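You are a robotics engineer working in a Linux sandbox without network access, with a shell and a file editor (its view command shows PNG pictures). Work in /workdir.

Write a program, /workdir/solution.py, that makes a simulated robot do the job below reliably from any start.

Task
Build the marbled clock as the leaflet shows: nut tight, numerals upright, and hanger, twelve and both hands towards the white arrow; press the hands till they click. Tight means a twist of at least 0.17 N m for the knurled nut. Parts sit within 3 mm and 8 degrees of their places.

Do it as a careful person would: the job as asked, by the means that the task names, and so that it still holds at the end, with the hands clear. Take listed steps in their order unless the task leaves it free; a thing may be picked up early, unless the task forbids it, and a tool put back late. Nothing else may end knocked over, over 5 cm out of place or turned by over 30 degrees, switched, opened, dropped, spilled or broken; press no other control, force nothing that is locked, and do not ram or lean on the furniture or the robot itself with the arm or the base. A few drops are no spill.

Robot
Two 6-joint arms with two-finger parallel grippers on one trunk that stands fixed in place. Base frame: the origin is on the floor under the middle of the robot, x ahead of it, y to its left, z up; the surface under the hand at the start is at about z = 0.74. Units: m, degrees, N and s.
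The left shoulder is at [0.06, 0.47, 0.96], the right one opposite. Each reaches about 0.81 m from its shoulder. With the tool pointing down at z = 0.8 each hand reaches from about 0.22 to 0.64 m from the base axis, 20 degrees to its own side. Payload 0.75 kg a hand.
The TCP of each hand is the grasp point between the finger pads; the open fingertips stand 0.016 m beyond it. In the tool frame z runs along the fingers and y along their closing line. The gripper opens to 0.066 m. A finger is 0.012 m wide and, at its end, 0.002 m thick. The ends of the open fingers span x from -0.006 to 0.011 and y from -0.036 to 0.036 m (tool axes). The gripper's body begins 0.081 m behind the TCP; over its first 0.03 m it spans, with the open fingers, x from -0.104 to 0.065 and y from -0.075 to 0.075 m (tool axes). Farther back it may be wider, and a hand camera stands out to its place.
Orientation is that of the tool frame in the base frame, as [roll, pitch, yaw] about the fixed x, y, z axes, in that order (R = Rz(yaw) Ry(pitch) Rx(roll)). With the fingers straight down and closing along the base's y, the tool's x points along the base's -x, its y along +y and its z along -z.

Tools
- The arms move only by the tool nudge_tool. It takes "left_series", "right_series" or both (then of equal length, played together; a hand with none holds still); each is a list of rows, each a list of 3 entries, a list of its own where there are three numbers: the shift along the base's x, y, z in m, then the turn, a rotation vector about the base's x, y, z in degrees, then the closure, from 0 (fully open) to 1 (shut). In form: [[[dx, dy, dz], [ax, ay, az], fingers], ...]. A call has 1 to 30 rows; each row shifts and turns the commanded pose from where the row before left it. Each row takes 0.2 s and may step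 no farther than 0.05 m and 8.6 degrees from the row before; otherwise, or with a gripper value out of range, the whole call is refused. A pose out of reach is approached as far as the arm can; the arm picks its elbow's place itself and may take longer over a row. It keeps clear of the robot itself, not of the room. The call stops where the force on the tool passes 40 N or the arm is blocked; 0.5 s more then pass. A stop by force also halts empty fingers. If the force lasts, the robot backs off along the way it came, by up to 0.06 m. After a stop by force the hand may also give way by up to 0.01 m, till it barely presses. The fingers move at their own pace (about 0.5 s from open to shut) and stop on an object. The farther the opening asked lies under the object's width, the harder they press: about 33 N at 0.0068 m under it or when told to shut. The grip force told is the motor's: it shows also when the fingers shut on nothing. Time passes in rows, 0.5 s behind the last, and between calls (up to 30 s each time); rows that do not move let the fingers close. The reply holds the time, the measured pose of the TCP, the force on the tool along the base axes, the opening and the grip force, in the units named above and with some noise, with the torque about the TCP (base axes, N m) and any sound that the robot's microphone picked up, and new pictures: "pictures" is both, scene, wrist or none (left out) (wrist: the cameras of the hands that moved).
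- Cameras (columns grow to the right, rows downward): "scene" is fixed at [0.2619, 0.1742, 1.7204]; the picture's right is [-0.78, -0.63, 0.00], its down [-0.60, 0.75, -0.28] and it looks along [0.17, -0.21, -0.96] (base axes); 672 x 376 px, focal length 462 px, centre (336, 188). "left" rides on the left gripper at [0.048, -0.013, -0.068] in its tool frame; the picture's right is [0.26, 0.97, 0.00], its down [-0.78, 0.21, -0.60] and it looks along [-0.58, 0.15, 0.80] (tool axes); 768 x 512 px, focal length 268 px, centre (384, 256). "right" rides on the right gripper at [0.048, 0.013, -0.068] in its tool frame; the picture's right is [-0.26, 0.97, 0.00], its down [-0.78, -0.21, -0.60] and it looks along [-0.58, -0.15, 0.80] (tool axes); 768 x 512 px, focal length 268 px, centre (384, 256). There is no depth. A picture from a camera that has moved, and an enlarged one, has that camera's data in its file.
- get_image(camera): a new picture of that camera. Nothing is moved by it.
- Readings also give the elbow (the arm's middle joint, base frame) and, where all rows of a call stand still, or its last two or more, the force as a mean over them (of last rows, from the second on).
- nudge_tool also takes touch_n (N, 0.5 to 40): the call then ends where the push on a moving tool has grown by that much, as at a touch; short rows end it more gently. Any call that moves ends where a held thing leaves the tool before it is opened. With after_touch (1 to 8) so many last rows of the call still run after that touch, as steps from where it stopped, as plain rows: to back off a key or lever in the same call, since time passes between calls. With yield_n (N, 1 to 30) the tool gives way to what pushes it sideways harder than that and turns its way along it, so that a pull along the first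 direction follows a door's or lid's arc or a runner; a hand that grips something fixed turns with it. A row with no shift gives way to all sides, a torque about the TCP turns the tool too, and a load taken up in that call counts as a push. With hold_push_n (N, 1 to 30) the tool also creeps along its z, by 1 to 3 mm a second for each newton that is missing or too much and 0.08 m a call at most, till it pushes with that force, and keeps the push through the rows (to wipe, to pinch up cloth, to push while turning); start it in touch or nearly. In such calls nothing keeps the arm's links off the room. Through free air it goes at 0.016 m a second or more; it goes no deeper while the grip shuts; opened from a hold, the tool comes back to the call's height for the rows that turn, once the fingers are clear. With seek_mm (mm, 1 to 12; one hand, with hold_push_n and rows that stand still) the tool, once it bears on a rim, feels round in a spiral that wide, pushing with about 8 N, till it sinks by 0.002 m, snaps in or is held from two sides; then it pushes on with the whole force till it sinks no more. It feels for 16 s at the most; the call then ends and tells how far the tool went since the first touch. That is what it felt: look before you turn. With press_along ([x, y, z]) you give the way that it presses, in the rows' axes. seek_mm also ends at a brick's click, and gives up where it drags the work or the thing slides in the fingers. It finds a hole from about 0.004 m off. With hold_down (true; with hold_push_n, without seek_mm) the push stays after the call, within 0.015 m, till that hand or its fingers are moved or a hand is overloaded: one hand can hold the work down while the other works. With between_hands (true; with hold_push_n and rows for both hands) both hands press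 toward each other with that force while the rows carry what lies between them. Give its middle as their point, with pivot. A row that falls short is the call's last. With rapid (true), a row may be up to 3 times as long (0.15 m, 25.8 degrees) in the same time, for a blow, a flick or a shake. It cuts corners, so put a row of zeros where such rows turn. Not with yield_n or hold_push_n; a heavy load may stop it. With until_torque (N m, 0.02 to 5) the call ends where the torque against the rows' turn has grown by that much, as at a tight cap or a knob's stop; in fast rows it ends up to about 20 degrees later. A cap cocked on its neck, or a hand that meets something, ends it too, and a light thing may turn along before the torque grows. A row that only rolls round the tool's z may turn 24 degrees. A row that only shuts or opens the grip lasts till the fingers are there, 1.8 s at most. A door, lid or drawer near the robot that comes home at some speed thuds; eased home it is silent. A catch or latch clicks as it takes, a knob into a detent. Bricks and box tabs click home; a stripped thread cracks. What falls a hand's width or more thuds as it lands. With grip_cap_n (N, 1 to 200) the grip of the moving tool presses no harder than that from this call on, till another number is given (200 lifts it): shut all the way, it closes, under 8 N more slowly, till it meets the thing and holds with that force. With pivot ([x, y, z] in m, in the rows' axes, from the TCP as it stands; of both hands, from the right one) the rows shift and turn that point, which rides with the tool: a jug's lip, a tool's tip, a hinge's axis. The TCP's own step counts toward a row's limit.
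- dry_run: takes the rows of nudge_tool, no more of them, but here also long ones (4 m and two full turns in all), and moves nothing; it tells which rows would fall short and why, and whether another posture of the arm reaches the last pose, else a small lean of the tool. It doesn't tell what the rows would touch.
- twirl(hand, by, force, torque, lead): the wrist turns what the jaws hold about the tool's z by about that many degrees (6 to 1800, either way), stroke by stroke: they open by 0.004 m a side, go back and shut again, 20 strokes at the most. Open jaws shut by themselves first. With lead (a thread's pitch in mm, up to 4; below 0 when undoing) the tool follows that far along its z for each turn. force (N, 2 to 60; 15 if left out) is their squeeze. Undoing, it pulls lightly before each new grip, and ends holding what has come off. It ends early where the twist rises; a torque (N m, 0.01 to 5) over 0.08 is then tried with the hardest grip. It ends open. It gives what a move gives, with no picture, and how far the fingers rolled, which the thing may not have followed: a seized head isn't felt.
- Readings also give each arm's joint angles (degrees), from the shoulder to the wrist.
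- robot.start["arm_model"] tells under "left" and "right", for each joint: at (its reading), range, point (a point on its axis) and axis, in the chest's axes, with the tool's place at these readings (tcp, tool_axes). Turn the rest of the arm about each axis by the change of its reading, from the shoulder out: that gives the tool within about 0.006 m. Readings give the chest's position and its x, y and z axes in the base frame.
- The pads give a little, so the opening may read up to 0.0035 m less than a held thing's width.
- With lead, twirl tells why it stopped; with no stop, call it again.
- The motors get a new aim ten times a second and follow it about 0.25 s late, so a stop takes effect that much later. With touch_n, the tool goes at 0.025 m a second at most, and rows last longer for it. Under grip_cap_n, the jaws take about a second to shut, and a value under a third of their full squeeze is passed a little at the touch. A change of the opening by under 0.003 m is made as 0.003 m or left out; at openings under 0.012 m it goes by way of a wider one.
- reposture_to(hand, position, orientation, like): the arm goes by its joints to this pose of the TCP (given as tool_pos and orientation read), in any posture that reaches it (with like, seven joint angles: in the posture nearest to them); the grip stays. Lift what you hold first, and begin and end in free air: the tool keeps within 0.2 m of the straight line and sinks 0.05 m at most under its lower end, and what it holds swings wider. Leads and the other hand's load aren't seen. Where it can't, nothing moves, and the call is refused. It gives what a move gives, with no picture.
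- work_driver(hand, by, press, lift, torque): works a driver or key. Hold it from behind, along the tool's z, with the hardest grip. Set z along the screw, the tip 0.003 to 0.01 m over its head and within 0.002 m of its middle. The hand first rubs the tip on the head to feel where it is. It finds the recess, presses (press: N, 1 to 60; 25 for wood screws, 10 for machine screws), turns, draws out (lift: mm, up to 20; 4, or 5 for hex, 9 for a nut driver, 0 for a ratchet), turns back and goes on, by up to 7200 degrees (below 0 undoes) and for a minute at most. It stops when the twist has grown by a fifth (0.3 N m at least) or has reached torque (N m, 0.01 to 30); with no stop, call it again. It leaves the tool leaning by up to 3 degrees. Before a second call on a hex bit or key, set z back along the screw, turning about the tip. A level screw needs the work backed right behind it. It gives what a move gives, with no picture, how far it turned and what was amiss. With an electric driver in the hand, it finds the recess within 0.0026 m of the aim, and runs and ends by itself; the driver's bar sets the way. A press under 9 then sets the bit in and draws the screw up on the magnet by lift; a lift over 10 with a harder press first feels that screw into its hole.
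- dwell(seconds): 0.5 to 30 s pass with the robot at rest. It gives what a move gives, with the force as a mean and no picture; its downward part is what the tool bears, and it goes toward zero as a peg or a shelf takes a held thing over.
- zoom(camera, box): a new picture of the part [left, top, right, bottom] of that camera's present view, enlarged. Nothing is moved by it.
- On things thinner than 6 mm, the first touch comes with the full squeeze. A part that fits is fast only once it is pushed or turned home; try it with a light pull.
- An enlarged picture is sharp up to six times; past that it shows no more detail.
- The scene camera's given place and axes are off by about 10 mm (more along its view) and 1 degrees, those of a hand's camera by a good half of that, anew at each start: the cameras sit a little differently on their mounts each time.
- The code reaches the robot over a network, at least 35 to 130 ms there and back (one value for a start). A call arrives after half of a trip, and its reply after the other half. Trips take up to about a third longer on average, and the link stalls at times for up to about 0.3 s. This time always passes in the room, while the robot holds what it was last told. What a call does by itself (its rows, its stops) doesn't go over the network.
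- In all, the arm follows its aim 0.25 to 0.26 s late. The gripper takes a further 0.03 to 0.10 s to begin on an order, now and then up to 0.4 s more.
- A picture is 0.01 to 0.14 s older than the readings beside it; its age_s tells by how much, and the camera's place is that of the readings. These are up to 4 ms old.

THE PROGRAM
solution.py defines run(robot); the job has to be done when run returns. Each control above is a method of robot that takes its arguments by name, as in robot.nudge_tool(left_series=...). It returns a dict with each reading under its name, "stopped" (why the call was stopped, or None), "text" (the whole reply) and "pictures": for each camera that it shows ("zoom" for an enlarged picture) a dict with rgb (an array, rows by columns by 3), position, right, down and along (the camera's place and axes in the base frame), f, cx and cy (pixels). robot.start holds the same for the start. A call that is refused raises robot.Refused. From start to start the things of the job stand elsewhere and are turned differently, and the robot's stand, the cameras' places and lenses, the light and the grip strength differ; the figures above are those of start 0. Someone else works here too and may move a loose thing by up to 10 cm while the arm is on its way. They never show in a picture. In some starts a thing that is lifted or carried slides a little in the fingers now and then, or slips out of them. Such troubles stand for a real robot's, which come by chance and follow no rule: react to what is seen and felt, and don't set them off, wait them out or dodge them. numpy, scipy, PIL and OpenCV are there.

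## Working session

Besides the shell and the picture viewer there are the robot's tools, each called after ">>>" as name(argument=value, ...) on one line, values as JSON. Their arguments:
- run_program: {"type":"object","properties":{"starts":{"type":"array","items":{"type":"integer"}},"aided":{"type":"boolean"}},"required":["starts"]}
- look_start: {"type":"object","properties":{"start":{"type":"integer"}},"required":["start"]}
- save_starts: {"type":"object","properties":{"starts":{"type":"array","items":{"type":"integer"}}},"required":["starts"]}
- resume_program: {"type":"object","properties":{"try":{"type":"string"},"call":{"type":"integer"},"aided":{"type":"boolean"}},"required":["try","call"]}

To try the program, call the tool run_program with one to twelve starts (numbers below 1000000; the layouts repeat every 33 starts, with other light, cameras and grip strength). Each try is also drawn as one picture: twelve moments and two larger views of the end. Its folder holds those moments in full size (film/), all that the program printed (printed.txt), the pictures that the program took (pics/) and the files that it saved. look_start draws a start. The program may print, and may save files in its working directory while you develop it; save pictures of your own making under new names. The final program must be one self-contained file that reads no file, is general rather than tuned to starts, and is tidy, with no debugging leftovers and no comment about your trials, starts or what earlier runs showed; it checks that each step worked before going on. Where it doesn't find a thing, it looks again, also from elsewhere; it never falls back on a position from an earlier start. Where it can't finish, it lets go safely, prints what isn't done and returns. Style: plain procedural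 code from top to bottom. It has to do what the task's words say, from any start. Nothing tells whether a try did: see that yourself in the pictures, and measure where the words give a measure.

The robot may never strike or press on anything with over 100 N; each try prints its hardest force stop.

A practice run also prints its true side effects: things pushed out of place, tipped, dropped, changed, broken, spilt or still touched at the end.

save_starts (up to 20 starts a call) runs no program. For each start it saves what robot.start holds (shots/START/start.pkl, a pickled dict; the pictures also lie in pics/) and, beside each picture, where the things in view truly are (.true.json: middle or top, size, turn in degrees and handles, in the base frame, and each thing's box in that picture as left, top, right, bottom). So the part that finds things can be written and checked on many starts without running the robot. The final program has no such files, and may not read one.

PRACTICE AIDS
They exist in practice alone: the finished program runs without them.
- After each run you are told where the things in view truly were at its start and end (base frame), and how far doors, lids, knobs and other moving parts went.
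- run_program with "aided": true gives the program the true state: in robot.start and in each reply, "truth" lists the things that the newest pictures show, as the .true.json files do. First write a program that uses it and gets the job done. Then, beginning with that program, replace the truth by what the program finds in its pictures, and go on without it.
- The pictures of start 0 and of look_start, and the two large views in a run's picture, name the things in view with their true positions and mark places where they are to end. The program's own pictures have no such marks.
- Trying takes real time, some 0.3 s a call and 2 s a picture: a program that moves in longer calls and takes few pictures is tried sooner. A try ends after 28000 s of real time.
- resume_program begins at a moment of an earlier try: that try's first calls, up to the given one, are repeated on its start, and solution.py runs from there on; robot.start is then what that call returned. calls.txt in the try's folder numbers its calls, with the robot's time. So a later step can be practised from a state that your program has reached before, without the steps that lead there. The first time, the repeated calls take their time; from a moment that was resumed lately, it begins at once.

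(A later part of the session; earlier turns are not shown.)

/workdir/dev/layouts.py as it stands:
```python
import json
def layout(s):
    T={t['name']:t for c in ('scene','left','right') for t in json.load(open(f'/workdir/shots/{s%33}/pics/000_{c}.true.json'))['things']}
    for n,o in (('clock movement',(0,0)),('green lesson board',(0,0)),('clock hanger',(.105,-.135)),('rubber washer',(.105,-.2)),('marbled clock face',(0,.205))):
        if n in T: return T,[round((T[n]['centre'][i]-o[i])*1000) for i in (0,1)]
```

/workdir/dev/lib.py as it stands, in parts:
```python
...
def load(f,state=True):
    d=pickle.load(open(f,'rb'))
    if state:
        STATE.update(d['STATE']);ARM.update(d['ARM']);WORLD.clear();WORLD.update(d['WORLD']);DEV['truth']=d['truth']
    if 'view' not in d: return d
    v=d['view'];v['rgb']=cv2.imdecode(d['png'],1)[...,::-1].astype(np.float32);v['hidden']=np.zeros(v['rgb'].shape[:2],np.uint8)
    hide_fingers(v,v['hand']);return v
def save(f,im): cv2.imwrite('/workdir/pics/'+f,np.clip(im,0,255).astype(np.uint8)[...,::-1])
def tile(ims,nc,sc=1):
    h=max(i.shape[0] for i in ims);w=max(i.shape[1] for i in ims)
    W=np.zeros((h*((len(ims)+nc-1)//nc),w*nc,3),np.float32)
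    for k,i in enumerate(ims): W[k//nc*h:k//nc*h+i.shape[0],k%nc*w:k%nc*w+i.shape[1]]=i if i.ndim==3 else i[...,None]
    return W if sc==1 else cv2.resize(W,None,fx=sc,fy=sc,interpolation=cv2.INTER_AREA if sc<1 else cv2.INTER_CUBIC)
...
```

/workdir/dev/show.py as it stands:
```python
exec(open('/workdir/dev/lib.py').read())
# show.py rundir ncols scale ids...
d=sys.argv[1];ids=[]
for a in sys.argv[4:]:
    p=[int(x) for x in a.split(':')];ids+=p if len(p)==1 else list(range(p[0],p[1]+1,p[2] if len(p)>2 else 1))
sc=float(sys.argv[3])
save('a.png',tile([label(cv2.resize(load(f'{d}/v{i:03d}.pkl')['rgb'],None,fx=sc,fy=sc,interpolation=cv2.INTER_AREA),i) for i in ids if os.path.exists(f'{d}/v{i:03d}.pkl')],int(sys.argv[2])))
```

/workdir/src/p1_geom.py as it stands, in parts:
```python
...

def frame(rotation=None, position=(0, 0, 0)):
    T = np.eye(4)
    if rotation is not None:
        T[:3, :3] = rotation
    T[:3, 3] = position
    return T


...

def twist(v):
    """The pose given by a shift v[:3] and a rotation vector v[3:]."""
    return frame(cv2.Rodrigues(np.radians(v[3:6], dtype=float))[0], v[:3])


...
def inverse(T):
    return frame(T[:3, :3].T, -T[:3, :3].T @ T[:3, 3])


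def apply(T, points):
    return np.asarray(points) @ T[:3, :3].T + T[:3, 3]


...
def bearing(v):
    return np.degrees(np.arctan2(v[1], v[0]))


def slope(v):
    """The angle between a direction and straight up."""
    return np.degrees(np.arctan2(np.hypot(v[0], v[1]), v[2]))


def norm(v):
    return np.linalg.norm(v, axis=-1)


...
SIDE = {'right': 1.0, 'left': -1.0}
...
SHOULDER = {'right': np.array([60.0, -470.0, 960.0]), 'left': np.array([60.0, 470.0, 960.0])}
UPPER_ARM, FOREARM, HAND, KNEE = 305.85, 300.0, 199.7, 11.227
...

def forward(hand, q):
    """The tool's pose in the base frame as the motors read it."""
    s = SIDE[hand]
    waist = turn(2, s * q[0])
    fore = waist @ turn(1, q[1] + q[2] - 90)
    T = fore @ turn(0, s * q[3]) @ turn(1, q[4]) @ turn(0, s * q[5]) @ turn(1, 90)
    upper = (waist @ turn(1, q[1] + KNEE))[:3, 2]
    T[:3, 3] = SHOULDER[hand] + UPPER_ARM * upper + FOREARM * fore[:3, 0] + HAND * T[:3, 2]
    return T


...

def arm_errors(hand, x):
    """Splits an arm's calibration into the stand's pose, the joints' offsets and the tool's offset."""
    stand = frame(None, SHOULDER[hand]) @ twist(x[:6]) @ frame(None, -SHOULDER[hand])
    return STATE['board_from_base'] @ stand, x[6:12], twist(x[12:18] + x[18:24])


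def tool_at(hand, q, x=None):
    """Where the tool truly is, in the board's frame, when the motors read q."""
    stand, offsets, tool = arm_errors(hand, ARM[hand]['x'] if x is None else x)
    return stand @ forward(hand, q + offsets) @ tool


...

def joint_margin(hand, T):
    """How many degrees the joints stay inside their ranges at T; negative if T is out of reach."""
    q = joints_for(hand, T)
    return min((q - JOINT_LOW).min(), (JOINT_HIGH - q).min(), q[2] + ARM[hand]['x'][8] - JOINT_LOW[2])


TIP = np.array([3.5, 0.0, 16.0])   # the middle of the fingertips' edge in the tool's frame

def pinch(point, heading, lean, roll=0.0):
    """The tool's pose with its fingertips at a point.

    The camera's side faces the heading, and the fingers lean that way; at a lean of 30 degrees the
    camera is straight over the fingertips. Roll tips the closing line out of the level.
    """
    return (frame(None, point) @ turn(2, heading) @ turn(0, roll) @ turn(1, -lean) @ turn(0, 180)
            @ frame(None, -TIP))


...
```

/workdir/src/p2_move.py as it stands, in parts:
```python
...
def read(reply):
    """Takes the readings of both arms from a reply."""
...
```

```bash
cd /workdir && cat src/dev_hooks.py exp/common.py dev/lib.py dev/last.sh; ls exp dev runs shots | head -150
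```

```text
# ---- development hooks (not in the final program)
np.set_printoptions(precision=2, suppress=True, linewidth=200)
DEV = {'n': 0, 'trace': [], 'tag': '', 'truth': {}, 'calls': 0}


def note(*a):
    with open('notes.txt', 'a') as f:
        print('%6.1f' % STATE.get('time', 0), *[round(float(x), 2) if isinstance(x, (float, np.floating)) else x for x in a], file=f)


def trace(kind, hand, reply, *more):
    arm = ARM[hand]
    DEV['trace'].append((kind, hand, reply['time'], arm['q'].copy(), arm['command'].copy(), arm['slack'].copy(), arm['force'], reply.get(hand + '_torque'), arm['opening'], more))
    extra = [l for l in reply['text'].split('\n') if not l.startswith(('time', 'left', 'right', 'chest'))]
    if reply['stopped'] or extra:
        note('REPLY', hand, reply['stopped'], extra)


def snapshot():
    return {'STATE': {k: v for k, v in STATE.items() if k != 'robot'}, 'ARM': ARM, 'WORLD': WORLD, 'truth': DEV['truth']}


def keep(view, reply):
    DEV['n'] += 1
    view['n'] = DEV['n']
    for t in reply.get('truth') or []:
        DEV['truth'][t['name']] = t
    ok, jpg = cv2.imencode('.png', view['rgb'][..., ::-1].astype(np.uint8))
    d = {k: v for k, v in view.items() if k not in ('rgb', 'hidden')}
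    pickle.dump({'view': d, 'png': jpg, **snapshot()}, open('v%03d.pkl' % DEV['n'], 'wb'))
    note('pic', DEV['n'], view['hand'], DEV['tag'])


def finish():
    pickle.dump({'trace': DEV['trace'], **snapshot()}, open('end.pkl', 'wb'))


class Counted:
    def __init__(self, robot):
        self.robot, self.start, self.Refused = robot, robot.start, robot.Refused

    def __getattr__(self, name):
        def call(**k):
            DEV['calls'] += 1
            return getattr(self.robot, name)(**k)
        return call


def checkpoint(name):
    pickle.dump({'calls': DEV['calls'], 'n': DEV['n'], **snapshot()}, open('cp_%s.pkl' % name, 'wb'))
    note('CHECKPOINT', name, 'call', DEV['calls'])


def restore(robot, path):
    d = pickle.load(open(path, 'rb'))
    STATE.update(d['STATE'], robot=Counted(robot)); ARM.update(d['ARM']); WORLD.update(d['WORLD'])
    DEV.update(calls=d['calls'], truth=d['truth'])


def radial(hand, point):
    return bearing(np.asarray(point)[:2] - apply(STATE['board_from_base'], SHOULDER[hand])[:2])


def easy(hand, point, lean=30, want=None):
    best = None
    for h in np.arange(-180, 180, 5.0):
        T = pinch(point, h, lean)
        m = joint_margin(hand, T)
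        if m < 4: continue
        c = abs(joints_for(hand, T) - ARM[hand]['q']).max() if want is None else abs(wrap(h - want))
        if best is None or c < best[0]: best = (c, T)
    return None if best is None else best[1]


def boot(hand):
    use(hand)
    s = SIDE[hand]
    travel(hand, easy(hand, (-90, -100 * s, 900), want=0))
    note('mount ok', calibrate_mount(hand))
    travel(hand, easy(hand, (-60, -60 * s, 990), want=0))
    look(hand, True)
    for p, w in (((0, -60 * s, 900), 90 * s), ((0, 0, 850), 0)):
        T = easy(hand, p, want=w)
        if T is not None:
            travel(hand, T); look(hand)


def zoom_at(hand, point, size=60):
    arm = ARM[hand]
    v = {'camera': tool(hand) @ arm['mount'], 'f': 267.8, 'centre': np.array([383.5, 255.5])}
    u, w = project(v, point)
    k = size * 267.8 / apply(inverse(v['camera']), point)[2] / 2
    k = int(np.clip(k, 43, 255))
    u, w = np.clip(u, 1.5 * k, 768 - 1.5 * k), np.clip(w, k, 512 - k)
    return snap(hand, [int(u - 1.5 * k), int(w - k), int(u + 1.5 * k), int(w + k)])


def status(hand, T, what=''):
    a = ARM[hand]
    note(what, 'miss', miss(hand, T), 'rot', untwist(T @ inverse(tool(hand)))[3:], 'F', a['force'], 'open', a['opening'], a['squeeze'])


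def start_number():
    import os
    return int(os.getcwd().split('start')[-1].split('_')[0])


def known(s):
    import json
    ns = {}
    exec(open('/workdir/dev/layouts.py').read(), ns)
    T, c = ns['layout'](s)
    names = {'hanger': 'clock hanger', 'washer': 'rubber washer', 'face': 'marbled clock face', 'nut': 'knurled nut', 'hour': 'hour hand', 'minute': 'minute hand',
             'twelve': 'numeral twelve peg', 'three': 'numeral three peg', 'six': 'numeral six peg', 'nine': 'numeral nine peg'}
    return {k: (np.array(T[n]['centre']) * 1000 - [*c, 0], T[n]['yaw'] + 90, T[n]['tilt']) for k, n in names.items() if n in T}


NAMES = {'hanger': 'clock hanger', 'washer': 'rubber washer', 'face': 'marbled clock face', 'nut': 'knurled nut', 'hour': 'hour hand', 'minute': 'minute hand',
         'twelve': 'numeral twelve peg', 'three': 'numeral three peg', 'six': 'numeral six peg', 'nine': 'numeral nine peg', 'movement': 'clock movement'}
BACK = {'hanger': 14, 'hour': 14, 'minute': 23}


def truth(name):
    """reference point (hole/hub, mid height), yaw, tilt in the board frame"""
    ns = {}
    exec(open('/workdir/dev/layouts.py').read(), ns)
    c = ns['layout'](start_number())[1]
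    t = DEV['truth'][NAMES[name]]
    yaw = wrap(t['yaw'] + 90)
    p = np.array(t['centre']) * 1000 - [*c, 0] - BACK.get(name, 0) * turn(2, yaw)[:3, 0]
    return p, yaw, t['tilt']


def settle(hand, T, tol=0.7, tries=4):
    for _ in range(tries):
        if norm(miss(hand, T) * [1, 1, 0.6]) < tol:
            break
        glide(hand, T)


def shot(hand, tag, name=None, size=70):
    DEV['tag'] = tag
    zoom_at(hand, fingertips(tool(hand)), size)
    if name:
        p, yaw, tilt = truth(name)
        note(tag, name, p, 'yaw', yaw, 'tilt', tilt, 'in tool', apply(inverse(tool(hand)), p), 'tips', fingertips(tool(hand)), 'open', ARM[hand]['opening'], ARM[hand]['squeeze'], ARM[hand]['force'])


def grab(hand, name, T, opening, cap=200):
    ARM[hand]['asked'] = opening
    travel(hand, raised(T, 25)); look(hand)
    glide(hand, raised(T, 12)); settle(hand, raised(T, 12), 1.0)
    glide(hand, T, 4); settle(hand, T, 1.0, 2)
    status(hand, T, 'down')
    shot(hand, 'before', name)
    set_opening(hand, 0, grip_cap_n=cap)
    shot(hand, 'shut', name)
    glide(hand, raised(T, 25), 5)
    shot(hand, 'lifted', name)


def comfort(hand, T):
    return min(joint_margin(hand, T) * 3, joints_for(hand, T)[2] - 30)


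def pair(hand, A, B, z, leans=(30,), heads=np.arange(0, 360, 5.0), x=0):
    """best grasp (in the part's frame) for taking a part from pose A to pose B"""
    G = max((pinch((x, 0, z), a, ln) for a in heads for ln in leans), key=lambda G: min(comfort(hand, A @ G), comfort(hand, B @ G)))
    note('pair', comfort(hand, A @ G), comfort(hand, B @ G), bearing(G[:2, 0]))
    return G


def pose(name):
    p, yaw, tilt = truth(name)
    return shift(*p) @ turn(2, yaw)


def brief(r):
    return [l for l in r['text'].split('\n') if not l.startswith(('time', 'left', 'chest', 'right_j', 'right_e', 'right_wrist', 'right_tool', 'right_ori'))]
import glob, os, sys, json
exec(''.join(open(f).read() for f in sorted(glob.glob('/workdir/src/p[0-9]*.py'))+['/workdir/src/dev_hooks.py']))
VERB=[False]
def note(*a):
    if VERB[0]: print(*[round(float(x), 2) if isinstance(x, (float, np.floating)) else x for x in a])
def load(f,state=True):
    d=pickle.load(open(f,'rb'))
    if state:
        STATE.update(d['STATE']);ARM.update(d['ARM']);WORLD.clear();WORLD.update(d['WORLD']);DEV['truth']=d['truth']
    if 'view' not in d: return d
    v=d['view'];v['rgb']=cv2.imdecode(d['png'],1)[...,::-1].astype(np.float32);v['hidden']=np.zeros(v['rgb'].shape[:2],np.uint8)
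    hide_fingers(v,v['hand']);return v
def save(f,im): cv2.imwrite('/workdir/pics/'+f,np.clip(im,0,255).astype(np.uint8)[...,::-1])
def tile(ims,nc,sc=1):
    h=max(i.shape[0] for i in ims);w=max(i.shape[1] for i in ims)
    W=np.zeros((h*((len(ims)+nc-1)//nc),w*nc,3),np.float32)
    for k,i in enumerate(ims): W[k//nc*h:k//nc*h+i.shape[0],k%nc*w:k%nc*w+i.shape[1]]=i if i.ndim==3 else i[...,None]
    return W if sc==1 else cv2.resize(W,None,fx=sc,fy=sc,interpolation=cv2.INTER_AREA if sc<1 else cv2.INTER_CUBIC)
def dots(im,uv,col=(255,0,255),r=1.0,k=1):
    for u,v in np.reshape(uv,(-1,2)):
        if abs(u)<3000 and abs(v)<3000: cv2.circle(im,(int(((u+.5)*k-.5)*16),int(((v+.5)*k-.5)*16)),int(r*16),col,-1,cv2.LINE_AA,4)
    return im
def label(im,t,col=(255,255,0)):
    im=np.ascontiguousarray(np.clip(im,0,255).astype(np.uint8));cv2.putText(im,str(t),(3,14),0,0.45,(0,0,0),3,cv2.LINE_AA);cv2.putText(im,str(t),(3,14),0,0.45,col,1,cv2.LINE_AA);return im
def flat(view,T,x0,x1,y0,y1,k=8,grid=5):
    """resample the plane z=0 of frame T; x to the right, y up"""
    xs=x0+(np.arange((x1-x0)*k)+.5)/k;ys=y1-(np.arange((y1-y0)*k)+.5)/k
    X=np.stack(np.broadcast_arrays(xs[None,:],ys[:,None],0.),-1)
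    im=np.ascontiguousarray(np.clip(sample(view['rgb'],project(view,apply(T,X))),0,255).astype(np.uint8))
    if grid:
        o=im.copy()
        for x in range(int(np.ceil(x0/grid))*grid,x1,grid):
            cv2.line(o,(int((x-x0)*k),0),(int((x-x0)*k),9999),(0,255,255),1)
            if x%(2*grid)==0: cv2.putText(im,str(x),(int((x-x0)*k)+1,10),0,.35,(255,255,0),1);cv2.putText(o,str(x),(int((x-x0)*k)+1,10),0,.35,(255,255,0),1)
        for y in range(int(np.ceil(y0/grid))*grid,y1,grid):
            cv2.line(o,(0,int((y1-y)*k)),(9999,int((y1-y)*k)),(0,255,255),1)
            if y%(2*grid)==0: cv2.putText(im,str(y),(0,int((y1-y)*k)-1),0,.35,(255,255,0),1);cv2.putText(o,str(y),(0,int((y1-y)*k)-1),0,.35,(255,255,0),1)
        im=cv2.addWeighted(im,.65,o,.35,0)
    return im
#!/bin/bash
# last.sh [ncols scale ids...] : notes of the newest run, and its pictures
cd /workdir; d=$(ls -d runs/* | tail -1); echo $d; grep -v -e calib -e ' pic ' $d/notes.txt | cut -c1-${W:-200}
grep ' pic ' $d/notes.txt | awk '{printf "%s:%s ",$3,$5}'
[ -n "$1" ] && python3 dev/show.py $d "$@"; true
dev:
ba.py
ba2.py
ba3.py
base0.py
fing.py
kin.py
last.sh
layouts.py
lib.py
mont.py
off.py
ps.pkl
show.py

exp:
common.py
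e1.py
e10.py
e2.py
e3.py
e4.py
e5.py
e6.py
e7.py
e8.py
e9.py

runs:
002_start1
004_start1
005_start0
006_start2
006_start20
007_start0
007_start33
007_start66
008_start0
008_start66
009_start0
010_start0
010_start10
011_start0
011_start33
011_start66
012_start0
012_start20
012_start66
012_start7
013_start0
014_start0
015_start0
016_start0
017_start0
018_start0
018_start33
018_start7
019_start0
019_start7
020_start10
020_start7
021_start0
022_start0
023_start0
024_start0

shots:
0
1
10
11
12
13
14
15
16
17
18
19
2
20
21
22
23
24
25
26
27
28
29
3
30
31
32
33
34
35
4
5
6
66
67
7
8
9
```

```bash
cd /workdir; cat dev/layouts.py dev/show.py; cat exp/e10.py; cat shots/0/*.true.json | head -c 3000; ls shots/0 shots/0/*
```

```text
import json
def layout(s):
    T={t['name']:t for c in ('scene','left','right') for t in json.load(open(f'/workdir/shots/{s%33}/pics/000_{c}.true.json'))['things']}
    for n,o in (('clock movement',(0,0)),('green lesson board',(0,0)),('clock hanger',(.105,-.135)),('rubber washer',(.105,-.2)),('marbled clock face',(0,.205))):
        if n in T: return T,[round((T[n]['centre'][i]-o[i])*1000) for i in (0,1)]
exec(open('/workdir/dev/lib.py').read())
# show.py rundir ncols scale ids...
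d=sys.argv[1];ids=[]
for a in sys.argv[4:]:
    p=[int(x) for x in a.split(':')];ids+=p if len(p)==1 else list(range(p[0],p[1]+1,p[2] if len(p)>2 else 1))
sc=float(sys.argv[3])
save('a.png',tile([label(cv2.resize(load(f'{d}/v{i:03d}.pkl')['rgb'],None,fx=sc,fy=sc,interpolation=cv2.INTER_AREA),i) for i in ids if os.path.exists(f'{d}/v{i:03d}.pkl')],int(sys.argv[2])))


def run(robot):
    restore(robot, '/workdir/runs/023_start0/cp_pegs.pkl')
    h = 'right'
    arm = ARM[h]
    for name, half, ztop, leans in (('hour', 4, 808, (10,)), ('minute', 5.5, 808, (30, 20))):
        p, yaw, _ = known(0)[name]
        A = shift(*(p - BACK[name] * turn(2, yaw)[:3, 0])) @ turn(2, yaw)
        B = shift(0, 0, ztop + half)
        G = pair(h, A, B, 0.5, leans, [a + b for a in (0, 180) for b in range(-45, 46, 5)])
        grab(h, name, A @ G, 28)
        travel(h, raised(B @ G, 10)); look(h); shot(h, 'over', name)
        rel = inverse(tool(h)) @ pose(name)
        T = B @ inverse(rel)
        for k in range(8):
            glide(h, raised(T, 5), 3); glide(h, raised(T, 1.5), 2); trim(h, raised(T, 1.5), 0.4)
            e = miss(h, T)
            glide(h, raised(T, -5), 1, free=False); note(k, 'before', e, 'after', miss(h, T), arm['force'])
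            if miss(h, T)[2] > 2: break
        shot(h, 'down', name)
        checkpoint(name + '_on')
        for f in (4, 8, 12, 16, 20, 25, 30):
            r = send(h, [arm['q'] + arm['lag'] + yield_for(h, rel[:3, 3], np.array([0, 0, -f]))], False)
            note(f, (tool(h) @ rel)[:3, 3], arm['force'])
            if r['stopped'] or 'click' in r['text']: break
        shot(h, 'pressed', name)
        send(h, [arm['q'] + arm['lag']], False)
        set_opening(h, 28, free=False); shot(h, 'released', name)
        glide(h, raised(tool(h), 30))
    checkpoint('hands')
    finish()
shots/0/start.pkl

shots/0:
pics
start.pkl

shots/0/pics:
000_left.json
000_left.png
000_left.true.json
000_right.json
000_right.png
000_right.true.json
000_scene.json
000_scene.png
000_scene.true.jsoncat: 'shots/0/*.true.json': No such file or directory
```

View /workdir/start0/pics/000_scene.png

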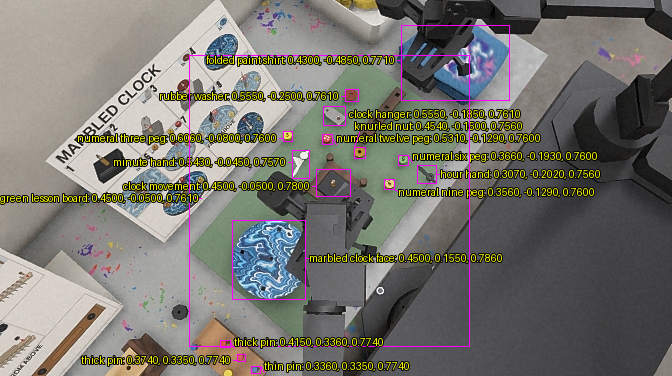

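```bash
cd /workdir && cp -r src src_ctx3 && python3 - <<'EOF'
s=open('src/p1_geom.py').read()
a=s.index('def frame(');b=s.index('def twist(')
s=s[:a]+'''def frame(rotation=np.eye(3), position=(0, 0, 0)):
    T = np.zeros(np.broadcast_shapes(np.shape(rotation)[:-2], np.shape(position)[:-1]) + (4, 4))
    T[..., :3, :3], T[..., :3, 3], T[..., 3, 3] = rotation, position, 1
    return T


def vector(*parts):
    return np.stack(np.broadcast_arrays(*parts), -1).astype(float)


def shift(x, y, z):
    return frame(position=vector(x, y, z))


def turn(axis, angle):
    """The pose turned by an angle about axis 0 (x), 1 (y) or 2 (z)."""
    c, s = np.cos(np.radians(angle)), np.sin(np.radians(angle))
    i, j = (axis + 1) % 3, (axis + 2) % 3
    T = np.zeros(np.shape(angle) + (4, 4))
    T[..., i, i], T[..., i, j], T[..., j, i], T[..., j, j] = c, -s, s, c
    T[..., axis, axis] = T[..., 3, 3] = 1
    return T


'''+s[b:]
s=s.replace('''    return frame(T[:3, :3].T, -T[:3, :3].T @ T[:3, 3])''','''    return np.linalg.inv(T)''')
s=s.replace('''    return np.asarray(points) @ T[:3, :3].T + T[:3, 3]''','''    """Carries points by a pose; with a stack of poses, by each of them."""
    offset = T[..., :3, 3] if np.ndim(points) == 1 else T[..., None, :3, 3]
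    return np.asarray(points) @ np.swapaxes(T[..., :3, :3], -1, -2) + offset''')
s=s.replace("np.arctan2(v[1], v[0]))","np.arctan2(v[..., 1], v[..., 0]))").replace("np.arctan2(np.hypot(v[0], v[1]), v[2]))","np.arctan2(norm(v[..., :2]), v[..., 2]))")
a=s.index('def forward(');b=s.index('def arm_errors(')
s=s[:a]+'''def arccos(x):
    return np.degrees(np.arccos(np.clip(x, -1, 1)))


def forward(hand, q):
    """The tool's pose in the base frame as the motors read it."""
    s, q = SIDE[hand], np.moveaxis(q, -1, 0)
    waist = turn(2, s * q[0])
    fore = waist @ turn(1, q[1] + q[2] - 90)
    T = fore @ turn(0, s * q[3]) @ turn(1, q[4]) @ turn(0, s * q[5]) @ turn(1, 90)
    upper = (waist @ turn(1, q[1] + KNEE))[..., :3, 2]
    T[..., :3, 3] = SHOULDER[hand] + UPPER_ARM * upper + FOREARM * fore[..., :3, 0] + HAND * T[..., :3, 2]
    return T


def backward(hand, T):
    """The joint angles for a tool pose in the base frame; out of reach, the arm is stretched."""
    s = SIDE[hand]
    wrist = T[..., :3, 3] - HAND * T[..., :3, 2] - SHOULDER[hand]
    d = norm(wrist)
    bend = arccos((d * d - UPPER_ARM ** 2 - FOREARM ** 2) / (2 * UPPER_ARM * FOREARM))
    rise = arccos((d * d + UPPER_ARM ** 2 - FOREARM ** 2) / (2 * UPPER_ARM * d))
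    q1, q2 = slope(wrist) - rise - KNEE, bend + KNEE
    M = turn(1, 90 - q1 - q2) @ turn(2, -bearing(wrist)) @ T @ turn(1, -90)
    return vector(s * bearing(wrist), q1, q2, s * bearing(vector(-M[..., 2, 0], M[..., 1, 0])),
                  arccos(M[..., 0, 0]), s * bearing(M[..., 0, [2, 1]]))


'''+s[b:]
s=s.replace("frame(None, SHOULDER[hand]) @ twist(x[:6]) @ frame(None, -SHOULDER[hand])","shift(*SHOULDER[hand]) @ twist(x[:6]) @ shift(*-SHOULDER[hand])")
a=s.index('def joint_margin(');b=s.index('TIP = ')
s=s[:a]+s[b:]
s=s.replace('''def pinch(point, heading, lean, roll=0.0):''','''def pinch(point, heading, lean):''').replace(''' Roll tips the closing line out of the level.''','')
s=s.replace('''    return (frame(None, point) @ turn(2, heading) @ turn(0, roll) @ turn(1, -lean) @ turn(0, 180)
            @ frame(None, -TIP))''','''    return frame(position=point) @ turn(2, heading) @ turn(1, -lean) @ turn(0, 180) @ shift(*-TIP)''')
open('src/p1_geom.py','w').write(s)
EOF
grep -n "frame(None\|joint_margin\|bearing(\[" src/*.py exp/common.py
cat > /tmp/t.py <<'EOF'
exec(open('/workdir/dev/lib.py').read())
v=load('/workdir/runs/012_start0/v060.pkl')
q=np.random.uniform([-60,-30,40,-100,20,-150],[60,40,140,100,110,150],(10000,6))
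t=time.time();T=forward('left',q);q2=backward('left',T);print(abs(q-q2).max(),time.time()-t)
t=time.time()
for i in range(100): tool_at('right',q[0])
print((time.time()-t)/100)
print(apply(T[:5],np.zeros((7,3))).shape,apply(T[:5],np.zeros(3)).shape,apply(T[0],np.zeros((4,7,3))).shape)
ims=[load('/workdir/runs/%s/v%03d.pkl'%(d,i))['rgb'] for d,i in (('015_start0',4),('015_start0',8),('012_start0',6),('012_start0',18),('012_start0',30),('012_start0',42),('012_start0',52),('012_start0',60),('012_start20',14))]
save('a.png',tile(ims,3,.6))
EOF
python3 /tmp/t.py
```

```text
exp/common.py:11:        m = joint_margin(hand, T)
exp/common.py:106:    return min(joint_margin(hand, T) * 3, joints_for(hand, T)[2] - 30)
324.547897516807 0.011955022811889648
9.587764739990234e-05
(5, 7, 3) (5, 3) (4, 7, 3)
```

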